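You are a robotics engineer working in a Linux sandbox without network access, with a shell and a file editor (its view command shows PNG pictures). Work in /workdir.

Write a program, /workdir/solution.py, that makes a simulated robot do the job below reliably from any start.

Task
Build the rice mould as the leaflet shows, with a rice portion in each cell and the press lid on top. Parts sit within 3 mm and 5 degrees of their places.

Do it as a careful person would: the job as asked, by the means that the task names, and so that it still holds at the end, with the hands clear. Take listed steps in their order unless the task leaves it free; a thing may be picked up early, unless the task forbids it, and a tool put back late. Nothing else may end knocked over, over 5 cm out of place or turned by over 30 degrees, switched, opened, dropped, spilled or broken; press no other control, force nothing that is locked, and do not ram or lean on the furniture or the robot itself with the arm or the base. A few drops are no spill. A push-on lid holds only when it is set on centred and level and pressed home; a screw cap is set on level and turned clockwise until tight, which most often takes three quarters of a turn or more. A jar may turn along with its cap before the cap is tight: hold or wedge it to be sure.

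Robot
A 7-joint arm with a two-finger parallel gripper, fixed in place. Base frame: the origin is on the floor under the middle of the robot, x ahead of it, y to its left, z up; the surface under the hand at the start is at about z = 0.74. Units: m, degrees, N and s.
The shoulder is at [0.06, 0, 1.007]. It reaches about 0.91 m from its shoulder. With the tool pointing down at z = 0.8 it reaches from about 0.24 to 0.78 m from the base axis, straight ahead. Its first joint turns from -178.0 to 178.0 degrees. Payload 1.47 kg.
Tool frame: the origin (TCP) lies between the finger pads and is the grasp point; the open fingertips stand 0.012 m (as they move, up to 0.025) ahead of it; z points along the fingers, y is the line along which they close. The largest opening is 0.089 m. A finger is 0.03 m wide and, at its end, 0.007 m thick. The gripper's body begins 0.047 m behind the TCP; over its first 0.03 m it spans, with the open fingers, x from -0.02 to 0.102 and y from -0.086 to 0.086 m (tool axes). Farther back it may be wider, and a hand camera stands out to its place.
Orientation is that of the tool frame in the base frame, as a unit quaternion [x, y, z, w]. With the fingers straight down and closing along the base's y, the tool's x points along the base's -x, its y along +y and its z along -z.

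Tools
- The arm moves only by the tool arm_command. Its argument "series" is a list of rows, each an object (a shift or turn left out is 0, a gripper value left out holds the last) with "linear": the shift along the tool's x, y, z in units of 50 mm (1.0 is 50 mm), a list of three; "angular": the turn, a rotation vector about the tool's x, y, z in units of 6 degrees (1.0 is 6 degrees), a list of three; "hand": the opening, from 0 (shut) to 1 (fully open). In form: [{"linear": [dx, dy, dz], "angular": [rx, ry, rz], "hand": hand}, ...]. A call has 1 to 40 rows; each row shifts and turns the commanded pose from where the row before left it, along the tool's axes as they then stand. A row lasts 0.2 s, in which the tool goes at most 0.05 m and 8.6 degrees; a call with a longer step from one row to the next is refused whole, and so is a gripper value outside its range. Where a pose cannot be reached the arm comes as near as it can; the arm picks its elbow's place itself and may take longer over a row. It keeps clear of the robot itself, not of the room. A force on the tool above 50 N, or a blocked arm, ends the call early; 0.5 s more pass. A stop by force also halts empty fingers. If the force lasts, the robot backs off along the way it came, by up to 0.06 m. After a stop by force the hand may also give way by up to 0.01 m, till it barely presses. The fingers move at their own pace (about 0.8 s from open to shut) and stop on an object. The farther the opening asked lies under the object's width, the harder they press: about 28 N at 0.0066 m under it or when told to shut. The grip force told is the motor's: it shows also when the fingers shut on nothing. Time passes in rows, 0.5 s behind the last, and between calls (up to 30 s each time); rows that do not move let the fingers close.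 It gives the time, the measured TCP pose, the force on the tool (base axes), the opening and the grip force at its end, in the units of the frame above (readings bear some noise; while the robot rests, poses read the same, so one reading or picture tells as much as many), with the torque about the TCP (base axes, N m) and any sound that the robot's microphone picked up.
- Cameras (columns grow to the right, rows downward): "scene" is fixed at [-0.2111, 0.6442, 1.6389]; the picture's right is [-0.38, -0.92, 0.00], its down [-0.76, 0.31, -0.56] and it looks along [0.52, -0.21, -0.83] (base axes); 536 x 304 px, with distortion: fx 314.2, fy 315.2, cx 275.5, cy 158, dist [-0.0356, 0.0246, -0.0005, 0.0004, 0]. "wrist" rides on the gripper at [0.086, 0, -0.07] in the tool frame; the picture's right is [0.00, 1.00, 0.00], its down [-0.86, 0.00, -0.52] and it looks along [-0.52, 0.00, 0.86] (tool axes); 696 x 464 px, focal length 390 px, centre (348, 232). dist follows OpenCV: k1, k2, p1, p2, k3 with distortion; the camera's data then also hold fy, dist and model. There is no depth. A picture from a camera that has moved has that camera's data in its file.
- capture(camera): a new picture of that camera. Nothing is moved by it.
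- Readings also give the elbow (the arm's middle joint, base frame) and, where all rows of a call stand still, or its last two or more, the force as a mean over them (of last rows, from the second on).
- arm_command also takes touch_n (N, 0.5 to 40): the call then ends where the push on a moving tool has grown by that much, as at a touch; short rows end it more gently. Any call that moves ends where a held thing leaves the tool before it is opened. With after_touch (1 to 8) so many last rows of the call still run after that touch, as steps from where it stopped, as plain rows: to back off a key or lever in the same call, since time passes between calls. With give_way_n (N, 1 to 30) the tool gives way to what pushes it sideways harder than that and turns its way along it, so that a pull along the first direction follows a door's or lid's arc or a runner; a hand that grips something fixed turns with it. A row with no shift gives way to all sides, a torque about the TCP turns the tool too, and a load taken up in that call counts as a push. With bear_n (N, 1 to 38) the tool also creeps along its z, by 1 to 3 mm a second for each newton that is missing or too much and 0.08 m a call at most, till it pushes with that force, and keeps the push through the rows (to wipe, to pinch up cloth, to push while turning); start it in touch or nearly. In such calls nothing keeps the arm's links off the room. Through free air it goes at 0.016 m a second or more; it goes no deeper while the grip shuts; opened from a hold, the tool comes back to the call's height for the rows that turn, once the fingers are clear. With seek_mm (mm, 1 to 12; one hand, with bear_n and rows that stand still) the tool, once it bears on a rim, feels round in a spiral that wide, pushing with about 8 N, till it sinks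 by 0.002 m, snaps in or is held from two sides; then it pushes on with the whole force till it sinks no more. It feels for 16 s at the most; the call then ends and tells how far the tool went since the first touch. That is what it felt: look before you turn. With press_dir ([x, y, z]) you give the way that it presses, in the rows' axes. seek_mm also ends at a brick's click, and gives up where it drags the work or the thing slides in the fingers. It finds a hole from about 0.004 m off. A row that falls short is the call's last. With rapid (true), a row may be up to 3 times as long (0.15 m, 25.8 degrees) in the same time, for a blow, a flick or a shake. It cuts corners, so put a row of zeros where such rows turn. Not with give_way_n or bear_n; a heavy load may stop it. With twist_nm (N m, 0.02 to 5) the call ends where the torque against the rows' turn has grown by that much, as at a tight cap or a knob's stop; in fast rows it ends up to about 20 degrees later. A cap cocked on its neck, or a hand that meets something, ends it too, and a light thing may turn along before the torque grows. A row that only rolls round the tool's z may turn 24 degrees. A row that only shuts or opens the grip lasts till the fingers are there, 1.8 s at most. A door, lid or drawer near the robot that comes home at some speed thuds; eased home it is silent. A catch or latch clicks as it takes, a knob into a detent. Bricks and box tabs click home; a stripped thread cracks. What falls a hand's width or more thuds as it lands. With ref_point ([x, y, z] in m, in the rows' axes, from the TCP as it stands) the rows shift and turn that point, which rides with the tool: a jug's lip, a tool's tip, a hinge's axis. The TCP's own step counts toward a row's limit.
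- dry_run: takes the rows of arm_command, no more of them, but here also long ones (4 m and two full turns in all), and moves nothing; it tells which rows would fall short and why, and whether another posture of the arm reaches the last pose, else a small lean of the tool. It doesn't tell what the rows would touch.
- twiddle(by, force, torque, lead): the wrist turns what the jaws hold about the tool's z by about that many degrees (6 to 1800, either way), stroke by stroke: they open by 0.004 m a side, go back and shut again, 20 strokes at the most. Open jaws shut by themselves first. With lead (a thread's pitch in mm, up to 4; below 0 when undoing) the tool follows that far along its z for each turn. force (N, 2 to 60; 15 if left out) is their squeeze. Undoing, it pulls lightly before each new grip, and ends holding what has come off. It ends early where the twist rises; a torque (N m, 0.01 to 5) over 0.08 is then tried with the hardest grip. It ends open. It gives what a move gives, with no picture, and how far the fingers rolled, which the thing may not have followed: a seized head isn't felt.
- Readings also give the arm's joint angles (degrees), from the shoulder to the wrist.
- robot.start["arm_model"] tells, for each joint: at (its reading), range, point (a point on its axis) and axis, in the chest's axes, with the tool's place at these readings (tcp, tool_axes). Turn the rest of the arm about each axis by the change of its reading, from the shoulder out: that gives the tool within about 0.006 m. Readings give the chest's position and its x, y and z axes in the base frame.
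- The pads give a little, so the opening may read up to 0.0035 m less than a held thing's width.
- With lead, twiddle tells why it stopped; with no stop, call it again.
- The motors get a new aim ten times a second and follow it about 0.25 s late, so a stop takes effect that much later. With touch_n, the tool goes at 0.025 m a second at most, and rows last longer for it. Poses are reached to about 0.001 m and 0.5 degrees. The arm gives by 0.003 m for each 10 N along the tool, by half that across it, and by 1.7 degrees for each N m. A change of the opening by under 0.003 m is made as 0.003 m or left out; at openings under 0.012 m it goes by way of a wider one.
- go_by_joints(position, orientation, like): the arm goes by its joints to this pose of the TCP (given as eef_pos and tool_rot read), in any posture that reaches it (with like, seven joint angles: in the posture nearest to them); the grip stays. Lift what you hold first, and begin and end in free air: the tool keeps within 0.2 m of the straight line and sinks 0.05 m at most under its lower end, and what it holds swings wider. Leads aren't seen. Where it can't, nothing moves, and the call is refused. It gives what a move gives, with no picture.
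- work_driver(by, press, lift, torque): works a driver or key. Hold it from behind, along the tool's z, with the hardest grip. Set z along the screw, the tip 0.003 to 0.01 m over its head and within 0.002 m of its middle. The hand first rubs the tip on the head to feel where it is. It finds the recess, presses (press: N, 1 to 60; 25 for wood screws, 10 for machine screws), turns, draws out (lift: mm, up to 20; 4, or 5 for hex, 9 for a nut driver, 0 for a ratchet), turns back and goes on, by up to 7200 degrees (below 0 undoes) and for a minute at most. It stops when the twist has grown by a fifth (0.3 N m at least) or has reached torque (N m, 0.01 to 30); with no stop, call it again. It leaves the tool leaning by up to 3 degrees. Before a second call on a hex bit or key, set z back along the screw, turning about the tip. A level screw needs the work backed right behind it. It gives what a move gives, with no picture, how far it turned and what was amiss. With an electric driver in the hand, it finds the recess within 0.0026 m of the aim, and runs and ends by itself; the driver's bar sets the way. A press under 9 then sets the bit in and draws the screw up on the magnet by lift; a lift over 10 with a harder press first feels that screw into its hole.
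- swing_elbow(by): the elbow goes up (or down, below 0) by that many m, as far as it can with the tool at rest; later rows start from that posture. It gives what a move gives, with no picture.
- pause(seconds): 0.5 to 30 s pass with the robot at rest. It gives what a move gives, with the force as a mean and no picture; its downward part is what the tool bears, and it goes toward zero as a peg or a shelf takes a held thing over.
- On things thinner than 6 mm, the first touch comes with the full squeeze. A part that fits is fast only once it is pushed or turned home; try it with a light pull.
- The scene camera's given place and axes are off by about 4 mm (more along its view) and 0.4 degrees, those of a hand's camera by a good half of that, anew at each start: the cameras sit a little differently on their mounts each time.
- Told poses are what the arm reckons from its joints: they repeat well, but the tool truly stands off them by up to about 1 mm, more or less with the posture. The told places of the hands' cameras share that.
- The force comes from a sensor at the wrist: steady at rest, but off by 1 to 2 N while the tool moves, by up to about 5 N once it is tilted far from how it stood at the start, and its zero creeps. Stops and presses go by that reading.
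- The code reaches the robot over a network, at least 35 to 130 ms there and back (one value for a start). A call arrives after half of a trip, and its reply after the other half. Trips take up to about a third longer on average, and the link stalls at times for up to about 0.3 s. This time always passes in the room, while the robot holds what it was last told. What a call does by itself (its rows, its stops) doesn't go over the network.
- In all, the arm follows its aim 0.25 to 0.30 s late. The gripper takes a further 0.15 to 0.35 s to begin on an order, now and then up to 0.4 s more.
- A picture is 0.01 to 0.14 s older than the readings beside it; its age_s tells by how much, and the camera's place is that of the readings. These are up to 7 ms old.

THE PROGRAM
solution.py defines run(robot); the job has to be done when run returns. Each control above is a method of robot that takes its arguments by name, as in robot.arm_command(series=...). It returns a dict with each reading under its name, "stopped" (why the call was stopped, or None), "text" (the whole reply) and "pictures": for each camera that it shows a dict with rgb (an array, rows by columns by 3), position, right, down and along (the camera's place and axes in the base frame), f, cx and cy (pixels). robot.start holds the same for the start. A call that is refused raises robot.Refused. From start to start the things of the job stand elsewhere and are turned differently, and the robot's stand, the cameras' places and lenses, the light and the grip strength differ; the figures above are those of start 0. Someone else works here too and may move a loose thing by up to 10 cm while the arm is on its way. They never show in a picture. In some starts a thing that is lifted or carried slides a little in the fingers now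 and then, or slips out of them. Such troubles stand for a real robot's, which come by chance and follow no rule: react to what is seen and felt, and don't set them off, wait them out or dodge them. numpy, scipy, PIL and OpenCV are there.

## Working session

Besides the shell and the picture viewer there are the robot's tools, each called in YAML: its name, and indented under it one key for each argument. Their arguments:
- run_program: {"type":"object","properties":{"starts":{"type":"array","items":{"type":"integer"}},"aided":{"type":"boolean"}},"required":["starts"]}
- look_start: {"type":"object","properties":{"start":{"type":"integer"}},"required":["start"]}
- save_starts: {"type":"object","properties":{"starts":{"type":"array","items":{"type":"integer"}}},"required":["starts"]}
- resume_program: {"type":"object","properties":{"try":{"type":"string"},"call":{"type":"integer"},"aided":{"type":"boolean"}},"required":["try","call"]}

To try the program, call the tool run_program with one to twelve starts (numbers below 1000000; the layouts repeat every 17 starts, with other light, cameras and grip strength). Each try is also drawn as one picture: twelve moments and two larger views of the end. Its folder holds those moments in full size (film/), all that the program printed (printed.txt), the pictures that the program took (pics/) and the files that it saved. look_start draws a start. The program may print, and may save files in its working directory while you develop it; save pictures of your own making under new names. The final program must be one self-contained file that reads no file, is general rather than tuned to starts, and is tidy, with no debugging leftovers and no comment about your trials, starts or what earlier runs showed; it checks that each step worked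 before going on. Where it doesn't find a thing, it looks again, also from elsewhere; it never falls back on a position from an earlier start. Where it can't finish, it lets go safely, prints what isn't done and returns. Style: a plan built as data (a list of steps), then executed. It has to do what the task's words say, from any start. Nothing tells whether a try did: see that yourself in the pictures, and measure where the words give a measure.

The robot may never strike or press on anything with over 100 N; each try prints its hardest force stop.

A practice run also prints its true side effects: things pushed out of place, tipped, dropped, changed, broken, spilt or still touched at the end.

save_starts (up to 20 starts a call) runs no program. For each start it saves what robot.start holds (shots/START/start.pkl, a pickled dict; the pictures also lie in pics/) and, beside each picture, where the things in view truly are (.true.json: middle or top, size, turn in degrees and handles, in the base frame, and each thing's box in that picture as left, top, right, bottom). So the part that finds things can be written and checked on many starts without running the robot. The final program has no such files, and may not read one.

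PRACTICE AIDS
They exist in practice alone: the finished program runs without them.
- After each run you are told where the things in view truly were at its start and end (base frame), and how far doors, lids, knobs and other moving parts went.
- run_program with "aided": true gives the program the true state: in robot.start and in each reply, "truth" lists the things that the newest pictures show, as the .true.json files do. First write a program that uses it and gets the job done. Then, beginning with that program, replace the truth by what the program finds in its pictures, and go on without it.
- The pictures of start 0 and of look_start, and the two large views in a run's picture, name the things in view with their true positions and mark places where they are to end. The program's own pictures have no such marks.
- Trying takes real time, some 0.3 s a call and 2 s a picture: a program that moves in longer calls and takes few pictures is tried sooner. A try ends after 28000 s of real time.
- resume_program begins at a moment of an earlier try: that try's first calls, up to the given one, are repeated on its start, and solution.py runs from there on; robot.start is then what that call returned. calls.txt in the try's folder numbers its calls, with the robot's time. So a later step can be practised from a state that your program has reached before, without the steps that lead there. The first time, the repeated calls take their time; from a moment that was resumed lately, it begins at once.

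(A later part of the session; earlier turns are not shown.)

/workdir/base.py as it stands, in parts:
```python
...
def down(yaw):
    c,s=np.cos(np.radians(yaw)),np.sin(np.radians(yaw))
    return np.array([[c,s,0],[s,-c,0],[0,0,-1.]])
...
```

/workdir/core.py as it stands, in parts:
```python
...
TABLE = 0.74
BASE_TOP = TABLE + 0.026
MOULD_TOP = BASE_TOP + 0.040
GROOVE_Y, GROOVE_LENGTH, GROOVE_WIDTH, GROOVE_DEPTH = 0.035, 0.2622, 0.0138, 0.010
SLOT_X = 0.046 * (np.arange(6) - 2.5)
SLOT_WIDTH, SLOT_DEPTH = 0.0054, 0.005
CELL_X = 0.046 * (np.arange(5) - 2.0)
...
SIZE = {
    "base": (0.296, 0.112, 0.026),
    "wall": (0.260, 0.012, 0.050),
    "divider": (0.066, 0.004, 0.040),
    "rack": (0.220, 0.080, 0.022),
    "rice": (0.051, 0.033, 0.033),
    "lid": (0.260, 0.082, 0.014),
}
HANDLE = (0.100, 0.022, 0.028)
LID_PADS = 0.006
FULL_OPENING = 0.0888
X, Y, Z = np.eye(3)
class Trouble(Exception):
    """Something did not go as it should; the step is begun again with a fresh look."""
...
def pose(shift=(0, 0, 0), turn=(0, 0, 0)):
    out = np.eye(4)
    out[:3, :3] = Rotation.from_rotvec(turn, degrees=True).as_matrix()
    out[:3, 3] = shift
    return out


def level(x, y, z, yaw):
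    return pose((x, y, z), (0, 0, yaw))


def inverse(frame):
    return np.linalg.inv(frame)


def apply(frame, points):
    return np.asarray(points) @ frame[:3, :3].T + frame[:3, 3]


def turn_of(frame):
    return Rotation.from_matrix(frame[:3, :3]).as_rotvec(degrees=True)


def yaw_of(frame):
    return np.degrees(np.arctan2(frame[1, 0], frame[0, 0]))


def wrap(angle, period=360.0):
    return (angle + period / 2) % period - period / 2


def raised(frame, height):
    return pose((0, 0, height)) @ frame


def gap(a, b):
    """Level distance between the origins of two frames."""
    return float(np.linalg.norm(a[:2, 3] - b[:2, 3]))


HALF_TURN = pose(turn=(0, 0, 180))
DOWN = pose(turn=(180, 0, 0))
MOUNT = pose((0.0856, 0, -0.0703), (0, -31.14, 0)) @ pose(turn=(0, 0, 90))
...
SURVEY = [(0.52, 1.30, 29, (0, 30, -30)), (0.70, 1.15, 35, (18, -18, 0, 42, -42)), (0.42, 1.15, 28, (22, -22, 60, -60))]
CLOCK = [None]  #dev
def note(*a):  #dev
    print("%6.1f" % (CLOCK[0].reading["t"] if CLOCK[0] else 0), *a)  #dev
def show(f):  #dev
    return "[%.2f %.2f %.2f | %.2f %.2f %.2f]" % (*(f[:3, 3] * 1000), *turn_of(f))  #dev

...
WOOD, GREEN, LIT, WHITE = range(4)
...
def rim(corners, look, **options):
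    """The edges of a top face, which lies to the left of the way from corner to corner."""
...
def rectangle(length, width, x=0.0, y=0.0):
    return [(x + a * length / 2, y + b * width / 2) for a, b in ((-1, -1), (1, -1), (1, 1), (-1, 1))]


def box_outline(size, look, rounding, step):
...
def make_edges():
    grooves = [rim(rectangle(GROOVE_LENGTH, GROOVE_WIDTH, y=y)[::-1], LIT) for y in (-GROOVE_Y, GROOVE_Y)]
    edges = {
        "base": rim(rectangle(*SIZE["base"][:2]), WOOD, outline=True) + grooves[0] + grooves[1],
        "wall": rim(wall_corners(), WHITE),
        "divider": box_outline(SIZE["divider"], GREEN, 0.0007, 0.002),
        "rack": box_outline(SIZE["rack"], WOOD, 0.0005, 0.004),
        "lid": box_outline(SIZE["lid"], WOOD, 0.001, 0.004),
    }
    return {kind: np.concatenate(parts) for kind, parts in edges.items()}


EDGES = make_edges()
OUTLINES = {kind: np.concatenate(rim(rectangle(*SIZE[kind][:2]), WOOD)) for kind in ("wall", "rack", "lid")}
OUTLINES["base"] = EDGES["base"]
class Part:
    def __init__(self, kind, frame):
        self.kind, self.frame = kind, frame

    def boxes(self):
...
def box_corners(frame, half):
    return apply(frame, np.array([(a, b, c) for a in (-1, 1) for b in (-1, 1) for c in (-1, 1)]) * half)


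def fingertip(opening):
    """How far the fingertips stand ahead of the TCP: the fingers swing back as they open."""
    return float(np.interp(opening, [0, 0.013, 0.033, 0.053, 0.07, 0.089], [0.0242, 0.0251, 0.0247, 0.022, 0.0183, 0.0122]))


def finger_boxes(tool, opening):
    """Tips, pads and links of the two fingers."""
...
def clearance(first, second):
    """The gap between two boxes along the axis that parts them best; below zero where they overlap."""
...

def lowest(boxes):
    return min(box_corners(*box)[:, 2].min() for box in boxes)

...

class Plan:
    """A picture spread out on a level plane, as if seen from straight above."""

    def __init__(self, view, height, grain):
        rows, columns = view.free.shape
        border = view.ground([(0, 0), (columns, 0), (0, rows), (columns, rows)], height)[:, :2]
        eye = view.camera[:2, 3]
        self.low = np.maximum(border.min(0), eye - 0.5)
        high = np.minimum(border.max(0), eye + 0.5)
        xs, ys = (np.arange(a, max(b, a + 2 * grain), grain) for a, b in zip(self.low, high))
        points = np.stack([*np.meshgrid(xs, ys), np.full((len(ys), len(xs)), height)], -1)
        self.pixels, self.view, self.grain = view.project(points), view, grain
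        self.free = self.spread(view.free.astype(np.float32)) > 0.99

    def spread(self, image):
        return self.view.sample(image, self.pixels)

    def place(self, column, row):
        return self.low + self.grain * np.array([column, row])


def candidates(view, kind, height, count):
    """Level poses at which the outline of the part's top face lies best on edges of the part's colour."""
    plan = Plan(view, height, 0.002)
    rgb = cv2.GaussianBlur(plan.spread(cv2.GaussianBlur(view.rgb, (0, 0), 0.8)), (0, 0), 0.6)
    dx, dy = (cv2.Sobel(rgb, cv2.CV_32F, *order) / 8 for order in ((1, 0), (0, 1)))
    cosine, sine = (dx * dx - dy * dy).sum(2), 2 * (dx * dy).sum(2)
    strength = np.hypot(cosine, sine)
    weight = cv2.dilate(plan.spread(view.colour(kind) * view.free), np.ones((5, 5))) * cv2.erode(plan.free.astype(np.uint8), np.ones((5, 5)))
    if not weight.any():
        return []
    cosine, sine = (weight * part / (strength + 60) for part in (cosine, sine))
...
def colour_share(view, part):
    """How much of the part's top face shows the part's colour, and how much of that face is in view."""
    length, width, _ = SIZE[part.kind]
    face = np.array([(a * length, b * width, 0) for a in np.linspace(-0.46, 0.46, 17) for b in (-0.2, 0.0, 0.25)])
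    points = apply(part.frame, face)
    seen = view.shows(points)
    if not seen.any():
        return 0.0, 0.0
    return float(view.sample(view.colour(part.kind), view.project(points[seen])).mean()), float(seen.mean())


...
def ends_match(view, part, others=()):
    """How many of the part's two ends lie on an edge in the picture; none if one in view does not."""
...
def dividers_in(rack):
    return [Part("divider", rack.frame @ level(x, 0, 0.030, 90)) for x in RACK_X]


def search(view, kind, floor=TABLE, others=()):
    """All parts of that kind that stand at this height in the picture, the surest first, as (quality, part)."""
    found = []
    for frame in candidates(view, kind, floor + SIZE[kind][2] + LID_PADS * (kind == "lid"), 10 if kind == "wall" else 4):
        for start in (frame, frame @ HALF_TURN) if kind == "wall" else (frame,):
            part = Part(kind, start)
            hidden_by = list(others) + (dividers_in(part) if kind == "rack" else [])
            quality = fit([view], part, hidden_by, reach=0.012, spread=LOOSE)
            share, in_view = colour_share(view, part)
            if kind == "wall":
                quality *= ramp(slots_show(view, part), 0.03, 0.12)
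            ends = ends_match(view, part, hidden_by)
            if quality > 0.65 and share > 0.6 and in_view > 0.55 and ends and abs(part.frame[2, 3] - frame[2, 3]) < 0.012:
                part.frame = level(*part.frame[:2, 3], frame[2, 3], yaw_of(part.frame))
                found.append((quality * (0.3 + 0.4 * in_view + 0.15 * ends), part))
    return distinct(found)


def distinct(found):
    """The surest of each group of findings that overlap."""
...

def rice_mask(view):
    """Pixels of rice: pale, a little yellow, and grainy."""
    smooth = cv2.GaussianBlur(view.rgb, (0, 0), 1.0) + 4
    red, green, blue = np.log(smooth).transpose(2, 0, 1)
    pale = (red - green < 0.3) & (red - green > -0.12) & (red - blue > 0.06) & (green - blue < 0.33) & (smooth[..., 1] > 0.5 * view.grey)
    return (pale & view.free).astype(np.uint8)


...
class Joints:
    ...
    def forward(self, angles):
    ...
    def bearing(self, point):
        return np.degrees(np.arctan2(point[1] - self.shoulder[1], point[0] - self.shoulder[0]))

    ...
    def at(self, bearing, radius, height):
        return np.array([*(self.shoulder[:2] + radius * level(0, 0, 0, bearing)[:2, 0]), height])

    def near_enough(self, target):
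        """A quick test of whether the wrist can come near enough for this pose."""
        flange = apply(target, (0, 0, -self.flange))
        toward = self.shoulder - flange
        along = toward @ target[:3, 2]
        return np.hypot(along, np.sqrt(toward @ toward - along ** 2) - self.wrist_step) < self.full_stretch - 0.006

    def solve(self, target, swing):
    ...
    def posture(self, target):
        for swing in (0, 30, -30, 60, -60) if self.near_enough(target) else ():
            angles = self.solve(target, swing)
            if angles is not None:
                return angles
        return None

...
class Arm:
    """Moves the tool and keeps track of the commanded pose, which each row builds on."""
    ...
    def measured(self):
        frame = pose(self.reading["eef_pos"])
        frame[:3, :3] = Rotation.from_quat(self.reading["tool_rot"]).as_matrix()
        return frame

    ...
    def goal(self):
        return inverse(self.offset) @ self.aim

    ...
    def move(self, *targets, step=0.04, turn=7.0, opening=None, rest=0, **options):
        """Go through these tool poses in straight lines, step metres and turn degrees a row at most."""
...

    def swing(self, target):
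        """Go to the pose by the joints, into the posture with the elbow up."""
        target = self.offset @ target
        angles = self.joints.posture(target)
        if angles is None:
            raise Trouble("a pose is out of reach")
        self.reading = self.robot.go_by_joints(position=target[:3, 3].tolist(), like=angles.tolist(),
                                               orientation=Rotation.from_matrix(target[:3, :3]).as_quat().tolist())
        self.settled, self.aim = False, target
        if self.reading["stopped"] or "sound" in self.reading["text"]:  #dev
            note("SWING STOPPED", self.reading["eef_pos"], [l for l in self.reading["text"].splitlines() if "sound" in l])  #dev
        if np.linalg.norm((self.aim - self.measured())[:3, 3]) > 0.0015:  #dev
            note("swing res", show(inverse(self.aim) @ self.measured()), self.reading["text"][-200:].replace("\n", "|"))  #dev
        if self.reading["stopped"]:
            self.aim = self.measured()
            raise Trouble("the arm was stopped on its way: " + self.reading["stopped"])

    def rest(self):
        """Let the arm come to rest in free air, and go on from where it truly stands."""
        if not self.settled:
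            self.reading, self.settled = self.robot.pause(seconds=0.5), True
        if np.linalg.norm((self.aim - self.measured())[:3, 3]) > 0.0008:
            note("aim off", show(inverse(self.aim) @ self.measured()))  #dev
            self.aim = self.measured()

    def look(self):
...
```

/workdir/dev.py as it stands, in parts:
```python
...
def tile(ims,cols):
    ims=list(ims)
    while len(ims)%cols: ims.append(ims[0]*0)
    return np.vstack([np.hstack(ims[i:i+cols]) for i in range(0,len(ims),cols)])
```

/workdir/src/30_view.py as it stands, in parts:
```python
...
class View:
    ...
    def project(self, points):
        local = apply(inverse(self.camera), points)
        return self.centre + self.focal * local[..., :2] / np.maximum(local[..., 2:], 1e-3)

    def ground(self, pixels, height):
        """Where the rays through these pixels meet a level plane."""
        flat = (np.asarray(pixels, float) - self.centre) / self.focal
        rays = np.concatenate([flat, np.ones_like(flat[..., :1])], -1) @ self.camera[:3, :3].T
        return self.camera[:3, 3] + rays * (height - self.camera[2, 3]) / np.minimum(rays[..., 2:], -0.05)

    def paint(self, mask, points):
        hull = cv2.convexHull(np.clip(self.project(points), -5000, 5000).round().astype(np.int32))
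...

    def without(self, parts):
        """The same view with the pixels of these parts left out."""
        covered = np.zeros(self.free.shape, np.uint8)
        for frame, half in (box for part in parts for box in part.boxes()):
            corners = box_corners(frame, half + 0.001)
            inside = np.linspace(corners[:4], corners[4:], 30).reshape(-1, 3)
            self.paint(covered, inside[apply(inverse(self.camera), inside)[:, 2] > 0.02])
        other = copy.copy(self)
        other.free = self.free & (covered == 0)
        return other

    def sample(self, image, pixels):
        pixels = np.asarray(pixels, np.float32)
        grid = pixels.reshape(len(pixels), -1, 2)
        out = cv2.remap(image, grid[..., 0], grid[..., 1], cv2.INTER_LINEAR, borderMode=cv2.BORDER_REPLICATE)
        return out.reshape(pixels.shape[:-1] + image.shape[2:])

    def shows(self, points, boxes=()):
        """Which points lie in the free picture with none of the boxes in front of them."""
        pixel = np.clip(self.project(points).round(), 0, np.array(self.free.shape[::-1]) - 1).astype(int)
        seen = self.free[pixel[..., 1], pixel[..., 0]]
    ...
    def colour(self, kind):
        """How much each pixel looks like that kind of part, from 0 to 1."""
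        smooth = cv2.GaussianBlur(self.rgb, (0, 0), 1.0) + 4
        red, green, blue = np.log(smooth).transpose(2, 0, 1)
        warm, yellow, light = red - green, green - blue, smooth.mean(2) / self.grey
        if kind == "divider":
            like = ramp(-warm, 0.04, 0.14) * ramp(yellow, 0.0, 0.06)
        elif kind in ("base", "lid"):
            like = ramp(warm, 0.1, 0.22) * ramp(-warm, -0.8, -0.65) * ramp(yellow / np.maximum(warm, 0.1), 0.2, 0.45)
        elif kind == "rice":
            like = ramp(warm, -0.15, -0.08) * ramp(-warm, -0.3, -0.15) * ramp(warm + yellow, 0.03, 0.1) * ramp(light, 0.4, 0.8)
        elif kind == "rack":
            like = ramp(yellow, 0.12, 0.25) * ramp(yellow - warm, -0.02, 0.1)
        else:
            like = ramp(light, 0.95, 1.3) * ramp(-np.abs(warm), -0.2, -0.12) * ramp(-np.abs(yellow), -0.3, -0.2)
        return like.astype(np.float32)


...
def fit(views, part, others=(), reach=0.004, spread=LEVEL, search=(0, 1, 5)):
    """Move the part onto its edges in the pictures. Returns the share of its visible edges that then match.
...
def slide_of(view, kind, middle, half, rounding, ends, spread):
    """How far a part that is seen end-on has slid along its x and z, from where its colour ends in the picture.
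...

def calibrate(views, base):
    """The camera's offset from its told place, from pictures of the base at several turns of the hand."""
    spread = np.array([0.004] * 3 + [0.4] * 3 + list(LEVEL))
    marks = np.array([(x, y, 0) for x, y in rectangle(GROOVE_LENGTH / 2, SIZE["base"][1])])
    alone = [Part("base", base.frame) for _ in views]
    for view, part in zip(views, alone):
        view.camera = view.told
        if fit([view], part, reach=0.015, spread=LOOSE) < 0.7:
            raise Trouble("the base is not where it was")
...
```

```bash
cd /workdir && python3 - <<'E'
def sub(f,a,b,n=1):
    s=open(f).read(); assert a in s,(f,a); open(f,'w').write(s.replace(a,b,n))
sub('src/10_head.py','''    "lid": (0.260, 0.082, 0.014),
}
''','''    "lid": (0.260, 0.082, 0.014),
    "flat wall": (0.260, 0.050, 0.012),
    "flat divider": (0.066, 0.040, 0.004),
}
''')
sub('src/10_head.py','''def wrap(angle''','''def lean_of(frame):
    """How far the frame's z stands off the plumb line, pointing up or down."""
    return np.degrees(np.arccos(min(abs(frame[2, 2]), 1.0)))


def wrap(angle''')
sub('src/20_shapes.py','''        "lid": box_outline(SIZE["lid"], WOOD, 0.001, 0.004),
''','''        "lid": box_outline(SIZE["lid"], WOOD, 0.001, 0.004),
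        "flat wall": rim(rectangle(*SIZE["flat wall"][:2]), WHITE),
        "flat divider": box_outline(SIZE["flat divider"], GREEN, 0.0007, 0.002),
''')
sub('src/20_shapes.py','for kind in ("wall", "rack", "lid")}','for kind in ("wall", "flat wall", "rack", "lid")}')
sub('src/20_shapes.py','''    def __init__(self, kind, frame):
        self.kind, self.frame = kind, frame
''','''    """A part at a pose. A wall or divider that has fallen over is of a flat kind, with a broad face as its top."""

    def __init__(self, kind, frame):
        self.kind, self.frame = kind, frame
        self.name = kind.split()[-1]
        self.flat = self.name != kind

    def uprights(self):
        """The part itself, or a flat part read with either long edge as its top."""
        if not self.flat:
            return [self]
        _, height, thickness = SIZE[self.kind]
        edge_up = pose((0, height / 2, -thickness / 2), (-90, 0, 0))
        return [Part(self.name, self.frame @ turn @ edge_up) for turn in (np.eye(4), HALF_TURN)]

    def covers(self, point, margin=0.0):
        return bool(np.all(np.abs(apply(inverse(self.frame), point)[:2]) < np.array(SIZE[self.kind][:2]) / 2 + margin))
''')
sub('src/20_shapes.py','''    return out



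def hand_boxes''','''    return out


def hand_boxes''')
sub('src/20_shapes.py','''def lowest(boxes):''','''def clear_of(boxes, obstacles, margin):
    """Whether all boxes keep that far from all obstacles."""
    return all(np.linalg.norm((a[0] - b[0])[:3, 3]) > np.linalg.norm(a[1]) + np.linalg.norm(b[1]) + margin
               or clearance(a, b) > margin for a in boxes for b in obstacles)


def lowest(boxes):''')
sub('src/30_view.py','''        if kind == "divider":
            like''','''        if kind.endswith("divider"):
            like''')
sub('src/30_view.py','''    def without(self, parts):
        """The same view with the pixels of these parts left out."""
        covered = np.zeros(self.free.shape, np.uint8)
        for frame, half in (box for part in parts for box in part.boxes()):
            corners = box_corners(frame, half + 0.001)
            inside = np.linspace(corners[:4], corners[4:], 30).reshape(-1, 3)
            self.paint(covered, inside[apply(inverse(self.camera), inside)[:, 2] > 0.02])
        other = copy.copy(self)
        other.free = self.free & (covered == 0)
        return other
''','''    def without(self, parts, margin=0.001):
        """The same view with the pixels of these parts left out."""
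        covered = np.zeros(self.free.shape, np.uint8)
        for frame, half in (box for part in parts for box in part.boxes()):
            corners = box_corners(frame, half + margin)
            inside = np.linspace(corners[:4], corners[4:], 30).reshape(-1, 3)
            inside = inside[apply(inverse(self.camera), inside)[:, 2] > 0.02]
            if len(inside):
                self.paint(covered, inside)
        other = copy.copy(self)
        other.free = self.free & (covered == 0)
        return other
''')
sub('src/30_view.py','''        return like.astype(np.float32)
''','''        return like.astype(np.float32)
''')
sub('src/40_find.py','class Plan:','class Overhead:')
sub('src/40_find.py','plan = Plan(view','plan = Overhead(view')
s=open('src/40_find.py').read()
i=s.index('def rice_mask')
s=s[:i]+'''def rice_blobs(view, height):
    """Masks of the pale, yellowish patches in the picture; a patch as large as several portions is split."""
    smooth = cv2.GaussianBlur(view.rgb, (0, 0), 1.0) + 4
    red, green, blue = np.log(smooth).transpose(2, 0, 1)
    pale = (red - green < 0.3) & (red - green > -0.12) & (red - blue > 0.06) & (green - blue < 0.33)
    mask = (pale & (smooth[..., 1] > 0.5 * view.grey) & view.free).astype(np.uint8)
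    size = 2 * int(0.004 * view.focal / (view.camera[2, 3] - height)) + 1
    disc = cv2.getStructuringElement(cv2.MORPH_ELLIPSE, (size, size))
    mask = cv2.morphologyEx(cv2.morphologyEx(mask, cv2.MORPH_CLOSE, np.ones((3, 3))), cv2.MORPH_OPEN, disc)
    for contour in cv2.findContours(mask, cv2.RETR_EXTERNAL, cv2.CHAIN_APPROX_NONE)[0]:
        area = cv2.contourArea(view.ground(contour[:, 0], height)[:, :2].astype(np.float32) * 1000)
        blob = cv2.drawContours(np.zeros_like(mask), [contour], 0, 1, -1)
        if 700 < area <= 2700:
            yield blob, disc
        elif 2700 < area < 5200:
            rows, columns = np.nonzero(blob)
            points = view.ground(np.column_stack([columns, rows]), height)[:, :2]
            along = (points - points.mean(0)) @ np.linalg.eigh(np.cov(points.T))[1][:, 1]
            for side in (along < 0, along >= 0):
                half = np.zeros_like(mask)
                half[rows[side], columns[side]] = 1
                yield half, disc


def search_rice(view, height=TABLE + 0.020):
    """Rice portions that lie free and whole in this picture, as (quality, part)."""
    light = view.rgb.mean(2)
    grain = np.abs(cv2.GaussianBlur(light, (0, 0), 0.7) - cv2.GaussianBlur(light, (0, 0), 2.5))
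    found = []
    for blob, disc in rice_blobs(view, height):
        outline = view.ground(cv2.convexHull(cv2.findNonZero(blob))[:, 0], height)
        moments = cv2.moments(outline[:, :2].astype(np.float32) * 1000)
        middle = np.array([moments["m10"] / moments["m00"] / 1000, moments["m01"] / moments["m00"] / 1000, height])
        ray = middle - view.camera[:3, 3]
        # The portion's height stretches its outline along the line of sight.
        lean = ray[:2] / ray[2]
        extent = np.array([[moments["mu20"], moments["mu11"]], [moments["mu11"], moments["mu02"]]]) / moments["m00"]
        values, axes = np.linalg.eigh(extent - 75 * np.outer(lean, lean))
        whole = view.free[cv2.dilate(blob, np.ones((5, 5))) > 0].all()
        inner = cv2.erode(blob, disc) > 0
        if not (whole and inner.any() and 45 < values[0] < 130 and 125 < values[1] < 290):
            continue
        red, green, _ = np.median(view.rgb[inner], axis=0)
        if np.median(grain[inner]) > 1.3 and red < 1.13 * green and green > 0.8 * view.grey:
            frame = level(*middle[:2], height + SIZE["rice"][2] / 2, np.degrees(np.arctan2(axes[1, 1], axes[0, 1])))
            found.append((1 / (1 + lean @ lean), Part("rice", frame)))
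    return found


def stands_in(views, divider):
    """Whether every picture that shows the divider's place in the rack is green there."""
    points = apply(divider.frame, [(x, 0, z) for x in np.linspace(-0.025, 0.025, 6) for z in (-0.004, -0.012, -0.02)])
    shares = []
    for view in views:
        seen = view.shows(points)
        if seen.mean() > 0.5:
            shares.append(view.sample(cv2.dilate(view.colour("divider"), np.ones((9, 9))), view.project(points[seen])).mean())
    return min(shares, default=1.0) > 0.8


def stray_green(view, known):
    """Points on the table under the green patches in the picture that no known divider accounts for."""
    mask = ((view.colour("divider") > 0.9) & view.without(known, 0.004).free).astype(np.uint8)
    contours = cv2.findContours(cv2.morphologyEx(mask, cv2.MORPH_OPEN, np.ones((3, 3))), cv2.RETR_EXTERNAL, cv2.CHAIN_APPROX_NONE)[0]
    outlines = [view.ground(contour[:, 0], TABLE + 0.02) for contour in contours]
    return [outline.mean(0) for outline in outlines if 350 < cv2.contourArea(outline[:, :2].astype(np.float32) * 1000) < 5000]


def locate_stray(views, known, others, near):
    """The pose of a fallen divider near that point: the one that puts its whole face on green in all pictures."""
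    masks = [cv2.GaussianBlur(np.where(view.free, view.colour("divider") * np.where(view.without(known).free, 1, 0.6), 0.6)
                              .astype(np.float32), (0, 0), 1.5) for view in views]
    face = np.array([(x, y, 0) for x in np.linspace(-0.032, 0.032, 7) for y in np.linspace(-0.019, 0.019, 5)])
    random = np.random.default_rng(0)
    turns = Rotation.from_quat(random.normal(size=(30000, 4)))
    middles = near + random.normal(size=(30000, 3)) * (0.012, 0.012, 0.02)
    for spread in np.geomspace(0.008, 0.0004, 16):
        points = np.einsum("nij,kj->nki", turns.as_matrix(), face) + middles[:, None]
        scores = np.mean([view.sample(mask, view.project(points)).mean(1) for view, mask in zip(views, masks)], axis=0)
        best = np.argsort(np.maximum(TABLE - points[..., 2].min(1), 0) * 50 - scores)[:150]
        frame = pose(middles[best[0]], turns[best[0]].as_rotvec(degrees=True))
        steps = np.r_[np.zeros((150, 6)), random.normal(size=(150 * 39, 6)) * spread]
        turns, middles = Rotation.from_rotvec(steps[:, 3:] / 0.025) * turns[np.tile(best, 40)], middles[np.tile(best, 40)] + steps[:, :3]
    part = Part("flat divider", (frame if frame[2, 2] > 0 else frame @ DOWN) @ pose((0, 0, SIZE["flat divider"][2] / 2)))
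    quality = fit(views, part, others, reach=0, spread=(0.002,) * 3 + (3.0,) * 3)
    note("  stray %.2f %.2f" % (scores.max(), quality), show(part.frame), "lean %.0f" % lean_of(part.frame))  #dev
    return part if scores.max() > 0.7 and quality > 0.4 else None
'''
s=s.replace('''10 if kind == "wall" else 4):''','''10 if kind.endswith("wall") else 4):''')
s=s.replace('''        length, width, _ = SIZE[part.kind]
        offsets = [np.abs((inverse(other.frame) @ part.frame)[:2, 3]) for _, other in kept]
        if not any(dx < 0.8 * length and dy < max(0.8 * width, 0.022) for dx, dy in offsets):
''','''        length, width, _ = SIZE[part.kind]
        offsets = [np.abs((inverse(other.frame) @ part.frame)[:2, 3]) for _, other in kept]
        if not any(dx < 0.8 * length and dy < max(0.75 * width, 0.022) for dx, dy in offsets):
''')
open('src/40_find.py','w').write(s)

sub('src/50_arm.py','''    def near_enough(self, target):
        """A quick test of whether the wrist can come near enough for this pose."""
        flange = apply(target, (0, 0, -self.flange))
        toward = self.shoulder - flange
        along = toward @ target[:3, 2]
        return np.hypot(along, np.sqrt(toward @ toward - along ** 2) - self.wrist_step) < self.full_stretch - 0.006
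''','''    def wrist(self, tool):
        """About where the wrist joint is with the tool at that pose."""
        flange = apply(tool, (0, 0, -self.flange))
        toward = self.shoulder - flange
        toward -= tool[:3, 2] * (toward @ tool[:3, 2])
        return flange + self.wrist_step * toward / np.linalg.norm(toward)

    def wrist_boxes(self, tool):
        middles = [apply(tool, (0, 0, -0.14)), apply(tool, (0, 0, -0.2)), self.wrist(tool)]
        return [(pose(middle), np.full(3, 0.05)) for middle in middles]

    def near_enough(self, target):
        """A quick test of whether the wrist can come near enough for this pose."""
        return np.linalg.norm(self.wrist(target) - self.shoulder) < self.full_stretch - 0.006
''')
s=open('src/50_arm.py').read()
i=s.index('    def swing('); j=s.index('    def rest(')
s=s[:i]+'''    def swing(self, target):
        """Go to the pose by the joints, into the posture with the elbow up. Returns why it was cut short, or None."""
        aim = self.offset @ target
        angles = self.joints.posture(aim)
        if angles is None:
            raise Trouble("a pose is out of reach")
        try:
            self.reading = self.robot.go_by_joints(position=aim[:3, 3].tolist(), like=angles.tolist(),
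                                                   orientation=Rotation.from_matrix(aim[:3, :3]).as_quat().tolist())
        except self.robot.Refused:
            note("SWING REFUSED")  #dev
            floor = min(self.goal[2, 3], target[2, 3]) + 0.02
            way = [self.joints.forward(np.radians(between))[0] for between in np.linspace(self.reading["joint angles"], angles, 12)]
            return self.move(*[raised(tool, max(0.0, floor - tool[2, 3])) for tool in way[1:-1]], target, step=0.03)
        self.settled, self.aim = False, self.measured() if self.reading["stopped"] else aim
        if self.reading["stopped"] or "sound" in self.reading["text"]:  #dev
            note("SWING STOPPED", self.reading["eef_pos"], [l for l in self.reading["text"].splitlines() if "sound" in l])  #dev
        return self.reading["stopped"]

'''+s[j:]
s=s.replace('''            note("aim off", show(inverse(self.aim) @ self.measured()))  #dev
''','')
open('src/50_arm.py','w').write(s)
E
cat > src/60_bench.py <<'E'

# ---------------------------------------------------------------- the work table

def place_of(kind, index):
    """Where the leaflet puts a part, in the frame of the base."""
    height = MOULD_TOP - BASE_TOP
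    if kind == "wall":
        return level(0, 0, 0, 180 * index) @ level(0, GROOVE_Y, height, 0)
    if kind == "divider":
        return level(SLOT_X[index], 0, height, 90)
    if kind == "rice":
        return level(CELL_X[index], 0, SIZE["rice"][2], 90)
    return level(0, 0, height + SIZE["lid"][2], 0)


class Bench:
    """What is known to lie where, and the moves and looks that the steps are made of."""

    def __init__(self, robot):
        self.arm = Arm(robot)
        self.joints = self.arm.joints
        scene = robot.start["pictures"]["scene"]
        eye, along = np.array(scene["position"]), np.array(scene["along"])
        self.ahead = self.joints.bearing(eye + along * (TABLE - eye[2]) / along[2])
        self.base = None
        self.loose = []
        self.built = {}
        self.held = None
        self.grasp = None
        self.taken_at = None
        self.tries_in_hand = 0

    def standing(self, but=None):
        """All parts known to be on the table or in the mould."""
        parts = [part for part in self.loose if part is not but]
        if self.base:
            parts += [self.base] + [Part(kind, self.base.frame @ frame) for (kind, _), frame in self.built.items()]
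        return parts

    def obstacles(self, but=None):
        return [box for part in self.standing(but) for box in part.boxes()]

    def carried(self, tool):
        return [Part(self.held.kind, tool @ self.held.frame)] if self.held else []

    def spare(self, name):
        return [part for part in self.loose if part.name == name]

    def missing(self, name):
        """How many parts of that name are not built in yet."""
        return COUNT[name] - sum(kind == name for kind, _ in self.built)

    def place(self, kind, index):
        """Where a part has to go. A divider goes by the slots of the walls as they stand."""
        if kind != "divider":
            return self.base.frame @ place_of(kind, index)
        ends = [apply(self.base.frame @ self.built["wall", side], (x, SLOT_DEPTH - SIZE["wall"][1] / 2, 0))
                for side, x in enumerate((SLOT_X[index], -SLOT_X[index]))]
        return level(*(ends[0] + ends[1]) / 2, np.degrees(np.arctan2(*(ends[0] - ends[1])[1::-1])))

    def walls_lean(self):
        """Whether the tops of the two walls stand farther apart or closer than the grooves allow."""
        return not self.missing("wall") and abs(self.built["wall", 0][1, 3] - self.built["wall", 1][1, 3] - 2 * GROOVE_Y) > 0.0035

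    # Moving

    def above(self, tool):
        """The pose raised until the hand and its load pass over everything."""
        boxes = hand_boxes(tool, 0.03) + [box for part in self.carried(tool) for box in part.boxes()]
        top = max([MOULD_TOP] + [box_corners(*box)[:, 2].max() for box in self.obstacles()])
        return raised(tool, max(0.0, top + 0.03 - lowest(boxes)))

    def drawn_in(self, tool):
        """The pose drawn back from the leaflet, which stands behind the parts."""
        point = tool[:3, 3]
        if point[2] > 1.08:
            return tool
        inside = self.joints.at(self.joints.bearing(point), min(self.joints.radius(point), 0.6), point[2])
        return pose(inside - point) @ tool

    def fly(self, target, opening=None):
        """Go to the pose over the top of everything."""
        here = self.arm.goal
        if gap(here, target) < 0.11 and np.linalg.norm(turn_of(inverse(here) @ target)) < 25:
            return self.go(self.above(here), self.above(target), target, opening=opening)
        self.go(self.above(here), self.drawn_in(self.above(here)), opening=opening)
        stopped = self.arm.swing(self.drawn_in(self.above(target)))
        if stopped:
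            raise Trouble("a move was stopped: " + stopped)
        self.go(self.above(target), target)

    def go(self, *targets, **options):
        """Move through free air."""
        stopped = self.arm.move(*targets, step=0.03 if self.held else 0.04, **options)
        if stopped:
            raise Trouble("a move was stopped: " + stopped)

    # Looking

    def camera_at(self, bearing, radius, height, lean):
        """The tool pose with the camera at that place round the robot and the hand leaning outwards."""
        return pose(self.joints.at(bearing, radius, height), (0, 0, bearing)) @ DOWN @ pose(turn=(0, lean, 0)) @ pose(-MOUNT[:3, 3])

    def camera_over(self, point, height=1.12):
        """A tool pose from which the surroundings of a point on the table are in view."""
        distance = self.joints.radius(point)
        radius = np.clip(distance - 0.03, 0.36, 0.62)
        return self.camera_at(self.joints.bearing(point), radius, height, 24 + np.degrees(np.arctan2(distance - radius, height - TABLE)))

    def look_round(self, point, stands):
        """Pictures of a point, one for each turn of the hand, distance of the camera and lean."""
        views = []
        for turn, distance, lean in stands:
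            hand = level(0, 0, 0, turn) @ DOWN @ pose(turn=(0, lean, 0)) @ pose(turn=turn_of(MOUNT))
            tools = [pose(point, (0, 0, self.joints.bearing(point))) @ pose(turn=(0, -outward, 0)) @ hand
                     @ pose((0, 0.03, -distance)) @ inverse(MOUNT) for outward in (0, 12, 24, 36)]
            self.fly(min(tools, key=lambda tool: self.joints.posture(tool) is None), opening=FULL_OPENING)
            views.append(self.arm.look())
        return views

    def sweep(self, near=None):
        """Pictures of the table from more and more places, each with whether it is the last of its ring."""
        rings = [[self.camera_at(self.ahead + turn, *ring) for turn in turns] for *ring, turns in SURVEY]
        for ring in ([] if near is None else [[self.camera_over(near)]]) + rings:
            for tool in ring:
                self.fly(tool, opening=None if self.held else FULL_OPENING)
                view = self.arm.look()
                yield view.without(self.carried(view.tool)), tool is ring[-1]

    def findings(self, view, name):
        if name == "base" and self.built:
            walls = search(view, "wall", MOULD_TOP - SIZE["wall"][2])
            found = [(quality, Part(name, wall.frame @ inverse(place_of("wall", index))))
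                     for quality, wall in walls for index in (0, 1) if ("wall", index) in self.built]
            return [(quality, base) for quality, base in found
                    if abs(wrap(yaw_of(base.frame) - yaw_of(self.base.frame))) < 90 and colour_share(view, base)[0] > 0.15]
        found = search_rice(view) if name == "rice" else search(view, name)
        if name == "wall" and len(found) < self.missing(name):
            found += [(0.9 * quality, flat) for quality, flat in search(view, "flat wall")
                      if not any(flat.covers(wall.frame[:3, 3], 0.012) for _, wall in found)]
        return [(quality, part) for quality, part in found if name == "base" or not self.base.covers(part.frame[:3, 3], -0.01)]

    def survey(self, wanted, near=None):
        """Look over the table until these numbers of parts are found."""
        found = {name: [] for name in wanted}
        unsure = list(wanted)
        for view, ends_ring in self.sweep(near):
            for name in unsure:
                found[name] = distinct(found[name] + self.findings(view, name))
            unsure = [name for name in wanted if sum(quality > 0.75 for quality, _ in found[name]) < wanted[name]]
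            if not unsure or ends_ring and all(len(found[name]) >= wanted[name] for name in wanted):
                break
        note("survey", {k: [(round(float(q), 2), p.kind) if p.flat else round(float(q), 2) for q, p in v] for k, v in found.items()})  #dev
        return [part for name in wanted for _, part in found[name][:self.missing(name)]]

    def restock(self, wanted, near=None):
        """Forget where the parts of these names were, and find them anew."""
        self.loose = [part for part in self.loose if part.name not in wanted]
        self.loose += self.survey(wanted, near)

    def find_dividers(self, near):
        """See which dividers stand in the rack, and whether one has fallen near that point or anywhere else."""
        views = self.look_round(np.array([*near[:2], TABLE + 0.02]), ROUND_A_STRAY)
        racks = [rack for rack in self.spare("rack") if gap(rack.frame, pose(near)) < 0.25]
        if not self.spare("rack") or any(fit(views, rack, dividers_in(rack), reach=0.012) < 0.55 for rack in racks):
            self.restock({"rack": 1}, near)
            racks = self.spare("rack")
            for rack in racks:
                views = self.look_round(rack.frame[:3, 3], ROUND_A_STRAY)
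                fit(views, rack, dividers_in(rack), reach=0.012)
        self.loose = [part for part in self.loose if part.name != "divider" or not (part.flat or racks)]
        self.loose += [divider for rack in racks for divider in dividers_in(rack) if stands_in(views, divider)]
        note("  in rack", len(self.spare("divider")), "of", self.missing("divider"))  #dev
        if len(self.spare("divider")) >= self.missing("divider") or self.add_stray(views, near, 0.05):
            return
        known = [part for part in self.standing() if part.name == "divider"]
        tried = []
        for view in itertools.chain(views[-1:], (view for view, _ in self.sweep(near))):
            for point in stray_green(view, known):
                if self.joints.radius(point) < 0.8 and all(np.linalg.norm(point - other) > 0.05 for other in tried):
                    tried.append(point)
                    if self.add_stray(self.look_round(point, ROUND_A_STRAY), point, 0.06):
                        return

    def add_stray(self, views, near, within):
        """Measure a fallen divider that lies near the point in these pictures. False if there is none."""
        known = [part for part in self.standing() if part.name == "divider"]
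        points = [point for view in views for point in stray_green(view, known) if np.linalg.norm((point - near)[:2]) < within]
        stray = points and locate_stray(views, known, self.standing(), np.mean(points, axis=0))
        if not stray:
            return False
        middle = stray.frame[:3, 3]
        for floor in [TABLE] + [part.frame[2, 3] for part in self.standing() if part.covers(middle)]:
            if lean_of(stray.frame) < 6 and abs(middle[2] - floor - SIZE[stray.kind][2]) < 0.003:
                stray.frame = level(*middle[:2], floor + SIZE[stray.kind][2], yaw_of(stray.frame))
        self.loose.append(stray)
        return True

    def look_again(self, name, near):
        """Find anew the parts of that name that are not built in yet."""
        if name == "divider":
            self.find_dividers(near)
        else:
            self.restock({name: min(self.missing(name), 3)}, near)

    def track(self, view, reach=0.004):
        """Bring the poses of the base and of the walls in it up to date. False if they are not there."""
        walls = {index: Part(kind, self.base.frame @ frame) for (kind, index), frame in self.built.items() if kind == "wall"}
        load, base = self.carried(view.tool), Part("base", self.base.frame)
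        qualities = [fit([view], wall, load, reach) for wall in walls.values()]
        implied = [inverse(base.frame) @ wall.frame @ inverse(place_of("wall", index)) for index, wall in walls.items()]
        if len(walls) == 2:
            base.frame = base.frame @ level(*sum(implied)[:2, 3] / 2, 0, (yaw_of(implied[0]) + yaw_of(implied[1])) / 2)
            qualities.append(float(np.all(np.abs(implied[0] - implied[1])[:2, 3] < (0.004, 0.012))))
        elif walls:
            if gap(implied[0], np.eye(4)) > 0.002:
                base.frame = base.frame @ implied[0]
            fit([view], base, load + list(walls.values()), 0.002, spread=(0, 0.002, 0, 0, 0, 0.3), search=(1,))
        else:
            qualities.append(fit([view], base, load, reach))
        note("  track", np.round(qualities, 2), show(inverse(self.base.frame) @ base.frame), *map(show, implied))  #dev
        if min(qualities) < 0.6:
            return False
        self.base = base
        for index, wall in walls.items():
            self.built["wall", index] = inverse(base.frame) @ wall.frame
        return True

    def follow_base(self, view):
        """Track the base in a close picture; if it has been moved, find it again."""
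        if self.track(view) or self.track(view, reach=0.012):
            return
        for base in self.survey({"base": 1}, near=self.base.frame[:3, 3]):
            turned = abs(wrap(yaw_of(base.frame) - yaw_of(self.base.frame))) > 90
            self.base = Part("base", base.frame @ HALF_TURN if turned else base.frame)
        raise Trouble("the base is not where it was")
E
cat > src/70_take.py <<'E'

# ---------------------------------------------------------------- taking a part

# A way to grip a part. Its frame lies in the middle of the top of what is gripped, with the fingers shutting along y.
# Then come the width between the pads, how deep the fingertips may bite, how far along x the grip may be,
# the greatest pitch and roll of the hand, and the cost of choosing this way.
Grip = collections.namedtuple("Grip", "frame width bites offsets pitch roll cost")
# A chosen grasp: the tool's pose in the loose part's frame as the fingers shut, their opening before,
# the part as it is then held in the tool's frame, and the place that it is bound for.
Grasp = collections.namedtuple("Grasp", "grip approach opening held place")
CROSSWISE = level(0, 0, 0, 90)
GRIPS = {
    "wall": [Grip(pose(), 0.012, (0.033, 0.027, 0.021), (0, 0.02, -0.02, 0.04, -0.04, 0.07, -0.07, 0.10, -0.10), 30, 55, 0)],
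    "divider": [Grip(pose(), 0.004, (0.025, 0.020, 0.016), (0, 0.01, -0.01), 30, 45, 0)],
    "rice": [Grip(pose(), 0.033, (0.019,), (0,), 30, 20, 0), Grip(CROSSWISE, 0.051, (0.019,), (0,), 30, 10, 40)],
    "lid": [Grip(pose((0, 0, HANDLE[2])), 0.022, (0.024, 0.021, 0.018), (0, 0.025, -0.025), 30, 45, 0)],
    "flat wall": [Grip(pose(), 0.050, (0.010,), (0, 0.03, -0.03, 0.06, -0.06, 0.09, -0.09), 42, 10, 0)],
    "flat divider": [Grip(pose(), 0.040, (0.0035,), (0, 0.015, -0.015), 30, 0, 0),
                     Grip(CROSSWISE, 0.066, (0.0035, 0.007), (0, 0.008, -0.008, 0.015, -0.015), 42, 0, 5)],
}
SLACK = 0.015
RICE_SQUEEZE = 0.0025
GREATEST_LEAN = 57


def grasp_options(part, solids):
    """All grasps of a part that is read as one of these solids, the least slanted first.

    A hand that is rolled rolls the part along as it shuts, so the part is then held with no roll.
    """
    options = [(grip.cost + 250 * abs(along) + 0.7 * abs(pitch) + abs(roll) + 700 * (grip.bites[0] - bite), solid, grip, along, pitch, roll, bite)
               for solid in solids for grip in GRIPS[solid.kind] for along, bite in itertools.product(grip.offsets, grip.bites)
               for pitch in range(-grip.pitch, grip.pitch + 1, 6) for roll in range(-grip.roll, grip.roll + 1, 5)]
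    for _, solid, grip, along, pitch, roll, bite in sorted(options, key=lambda option: option[0]):
        (cos_roll, cos_pitch), (sin_roll, sin_pitch) = np.cos(np.radians([roll, pitch])), np.sin(np.radians([roll, pitch]))
        frame = solid.frame @ grip.frame
        if frame[2, :3] @ (sin_pitch, -sin_roll * cos_pitch, cos_roll * cos_pitch) < np.cos(np.radians(GREATEST_LEAN)):
            continue
        side, span = np.copysign(0.5, roll), grip.width * cos_roll + bite * abs(sin_roll)
        tips = fingertip(grip.width) * cos_pitch + 0.015 * abs(sin_pitch)
        slant = pose(turn=(0, pitch, 0)) @ DOWN
        tool = frame @ pose((along, -side * grip.width, -bite), (roll, 0, 0)) @ pose((0, side * span, tips)) @ slant
        hold = grip.frame @ pose((along, 0, tips - bite)) @ slant
        OPT[:] = [solid.kind, along, pitch, roll, bite, grip.width]  #dev
        yield [Grasp(grip, inverse(part.frame) @ tool @ turn, span + SLACK, Part(solid.kind, inverse(hold @ turn)), None)
               for turn in (np.eye(4), HALF_TURN)]


def choose_grasp(bench, part, solids, places, but=None):
    """The best grasp that is in reach and clear of all else, both here and at one of the places. None if there is none."""
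    joints, obstacles = bench.joints, bench.obstacles(but or part)
    own = part.boxes()[:1] if part.kind == "lid" else []

    def is_free(tool, opening, more=()):
        hand = hand_boxes(tool, opening) + joints.wrist_boxes(tool)
        return lowest(hand) > TABLE + 0.001 and clear_of(hand, obstacles + list(more), 0.001)

    for pair in grasp_options(part, solids):
        choices = []
        for grasp in pair:
            tool = part.frame @ grasp.approach
            if not (joints.near_enough(tool) and clear_of(hand_boxes(pose(), 0)[-1:], grasp.held.boxes(), 0.006)
                    and is_free(tool, grasp.opening, own) and is_free(tool @ pose((0, 0, -0.06)), FULL_OPENING)):
                continue
            for place, frame in places:
                there = frame @ inverse(grasp.held.frame)
                if is_free(raised(there, 0.03 if part.kind == "rice" else 0.004), grasp.grip.width + SLACK):
                    choices.append((joints.strain(tool, there), grasp._replace(place=place)))
        strain, grasp = min(choices, key=lambda choice: choice[0], default=(np.inf, None))
        if np.isfinite(strain):
            note("grasp", OPT[0].replace(" ", "_"), "r %.3f" % joints.radius(part.frame[:3, 3]), *OPT[1:])  #dev
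            return grasp
    return None


def confirm(bench, view, part):
    """Fit a loose part afresh in a close picture. False if it is not there."""
    old, others = part.frame, bench.standing(but=part)
    if part.kind == "rice":
        seen = [other for _, other in bench.findings(view, "rice")]
        bench.loose += [other for other in seen if all(gap(other.frame, known.frame) > 0.025 for known in bench.spare("rice"))]
        for other in seen:
            turn = wrap(yaw_of(other.frame) - yaw_of(old), 180)
            if gap(other.frame, old) < 0.015 and abs(turn) < 25:
                part.frame = level(*other.frame[:3, 3], yaw_of(old) + turn)
                note("  confirm rice", show(inverse(old) @ part.frame), true_off(bench, part))  #dev
                return True
        return False
    if part.kind != "divider":
        quality = fit([view], part, others, reach=0.006 if part.name == "divider" else 0.012)
        note("  confirm %.2f" % quality, ends_match(view, part), show(inverse(old) @ part.frame), true_off(bench, part))  #dev
        return quality > 0.8 and gap(old, part.frame) < 0.012 or quality > 0.55 and ends_match(view, part) > 0
    quality = fit([view], part, others, 0.008, (0, 0.01, 0, 4.0, 0, 2.0), (1, 3))
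    slide = divider_slide(view, part, ends=(-1,), spread=(0.02, 0.0001))
    note("  confirm %.2f" % quality, slide, show(inverse(old) @ part.frame), true_off(bench, Part("divider", part.frame @ pose(slide if slide is not None else (0, 0, 0)))))  #dev
    if quality < 0.55 or slide is None:
        return False
    part.frame = part.frame @ pose(slide)
    foot = (0, 0, -SIZE["divider"][2])
    shift = (apply(part.frame, foot) - apply(old, foot)) * (1, 1, 0)
    for rack in bench.spare("rack"):
        if rack.covers(old[:3, 3]):
            for other in [rack] + [other for other in bench.spare("divider") if other is not part and not other.flat]:
                other.frame = pose(shift) @ other.frame
    return True


def holds(bench):
    """Whether the fingers stand as they should on the part that was taken."""
    reading = bench.arm.reading
    return abs(reading["grip_width"] - bench.grasp.grip.width) < 0.0035 and reading["grasp_force"] > 1.0


def take(bench, part, grasp):
    """Look at the part from close by, grip it and lift it."""
    arm = bench.arm
    backs = ((0.06, 0, -0.09), (0.02, 0, -0.12), (-0.02, 0, -0.15)) if part.name in ("wall", "lid") else ((0, 0, -0.06), (0, 0, -0.09))
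    lookouts = [part.frame @ grasp.approach @ pose(back) for back in backs]
    bench.fly(min(lookouts, key=lambda tool: bench.joints.posture(tool) is None), opening=FULL_OPENING)
    if not confirm(bench, arm.look(), part):
        dump(bench, part.name)  #dev
        bench.look_again(part.name, part.frame[:3, 3])
        raise Trouble(f"the {part.name} is not where it was")
    tool = part.frame @ grasp.approach
    before = tool @ pose((0, 0, -0.04))
    bench.go(before, opening=grasp.opening, rest=2)
    arm.rest()
    if arm.move(before, tool, step=0.005, touch_n=3 if part.name == "rice" else 5):
        bench.go(before)
        bench.look_again(part.name, part.frame[:3, 3])
        raise Trouble(f"the fingers met something on their way to the {part.name}")
    arm.grip(grasp.grip.width - RICE_SQUEEZE if part.name == "rice" else 0)
    note("  grip", arm.opening, arm.reading["grasp_force"], arm.reading["wrist_force"], show(inverse(tool) @ arm.tool))  #dev
    bench.loose.remove(part)
    bench.held, bench.grasp, bench.taken_at, bench.tries_in_hand = copy.copy(grasp.held), grasp, tool, 0
    bench.go(raised(tool, 0.03))
    if not holds(bench):
        raise Trouble(f"the {part.name} is not in the fingers")


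def let_go(bench):
    """Open the fingers a little, draw them back and open them wide."""
    arm = bench.arm
    arm.grip(bench.grasp.grip.width + (0.007 if bench.held.kind == "rice" else SLACK))
    bench.held = None
    bench.go(raised(arm.goal, 0.05))
    bench.go(arm.goal, opening=FULL_OPENING, rest=4)


def set_down(bench, tool):
    """Lower the held part until it touches, with the tool at about that pose, and leave it there."""
    bench.fly(raised(tool, 0.025))
    bench.arm.move(raised(tool, -0.004), step=0.002, touch_n=3)
    part, = bench.carried(bench.arm.tool)
    let_go(bench)
    return part


def put_back(bench):
    """Free the hand: a wall is stood on the middle of the base, any other part where it was taken."""
    if bench.held.kind == "wall":
        frames = [bench.base.frame @ level(0, 0, SIZE["wall"][2], turn) for turn in (0, 180)]
        frame = min(frames, key=lambda frame: bench.joints.strain(frame @ inverse(bench.held.frame)))
        set_down(bench, frame @ inverse(bench.held.frame))
        bench.loose.append(Part("wall", frame))
    else:
        part = set_down(bench, bench.taken_at)
        bench.look_again(part.name, part.frame[:3, 3])


def ledges(bench, part):
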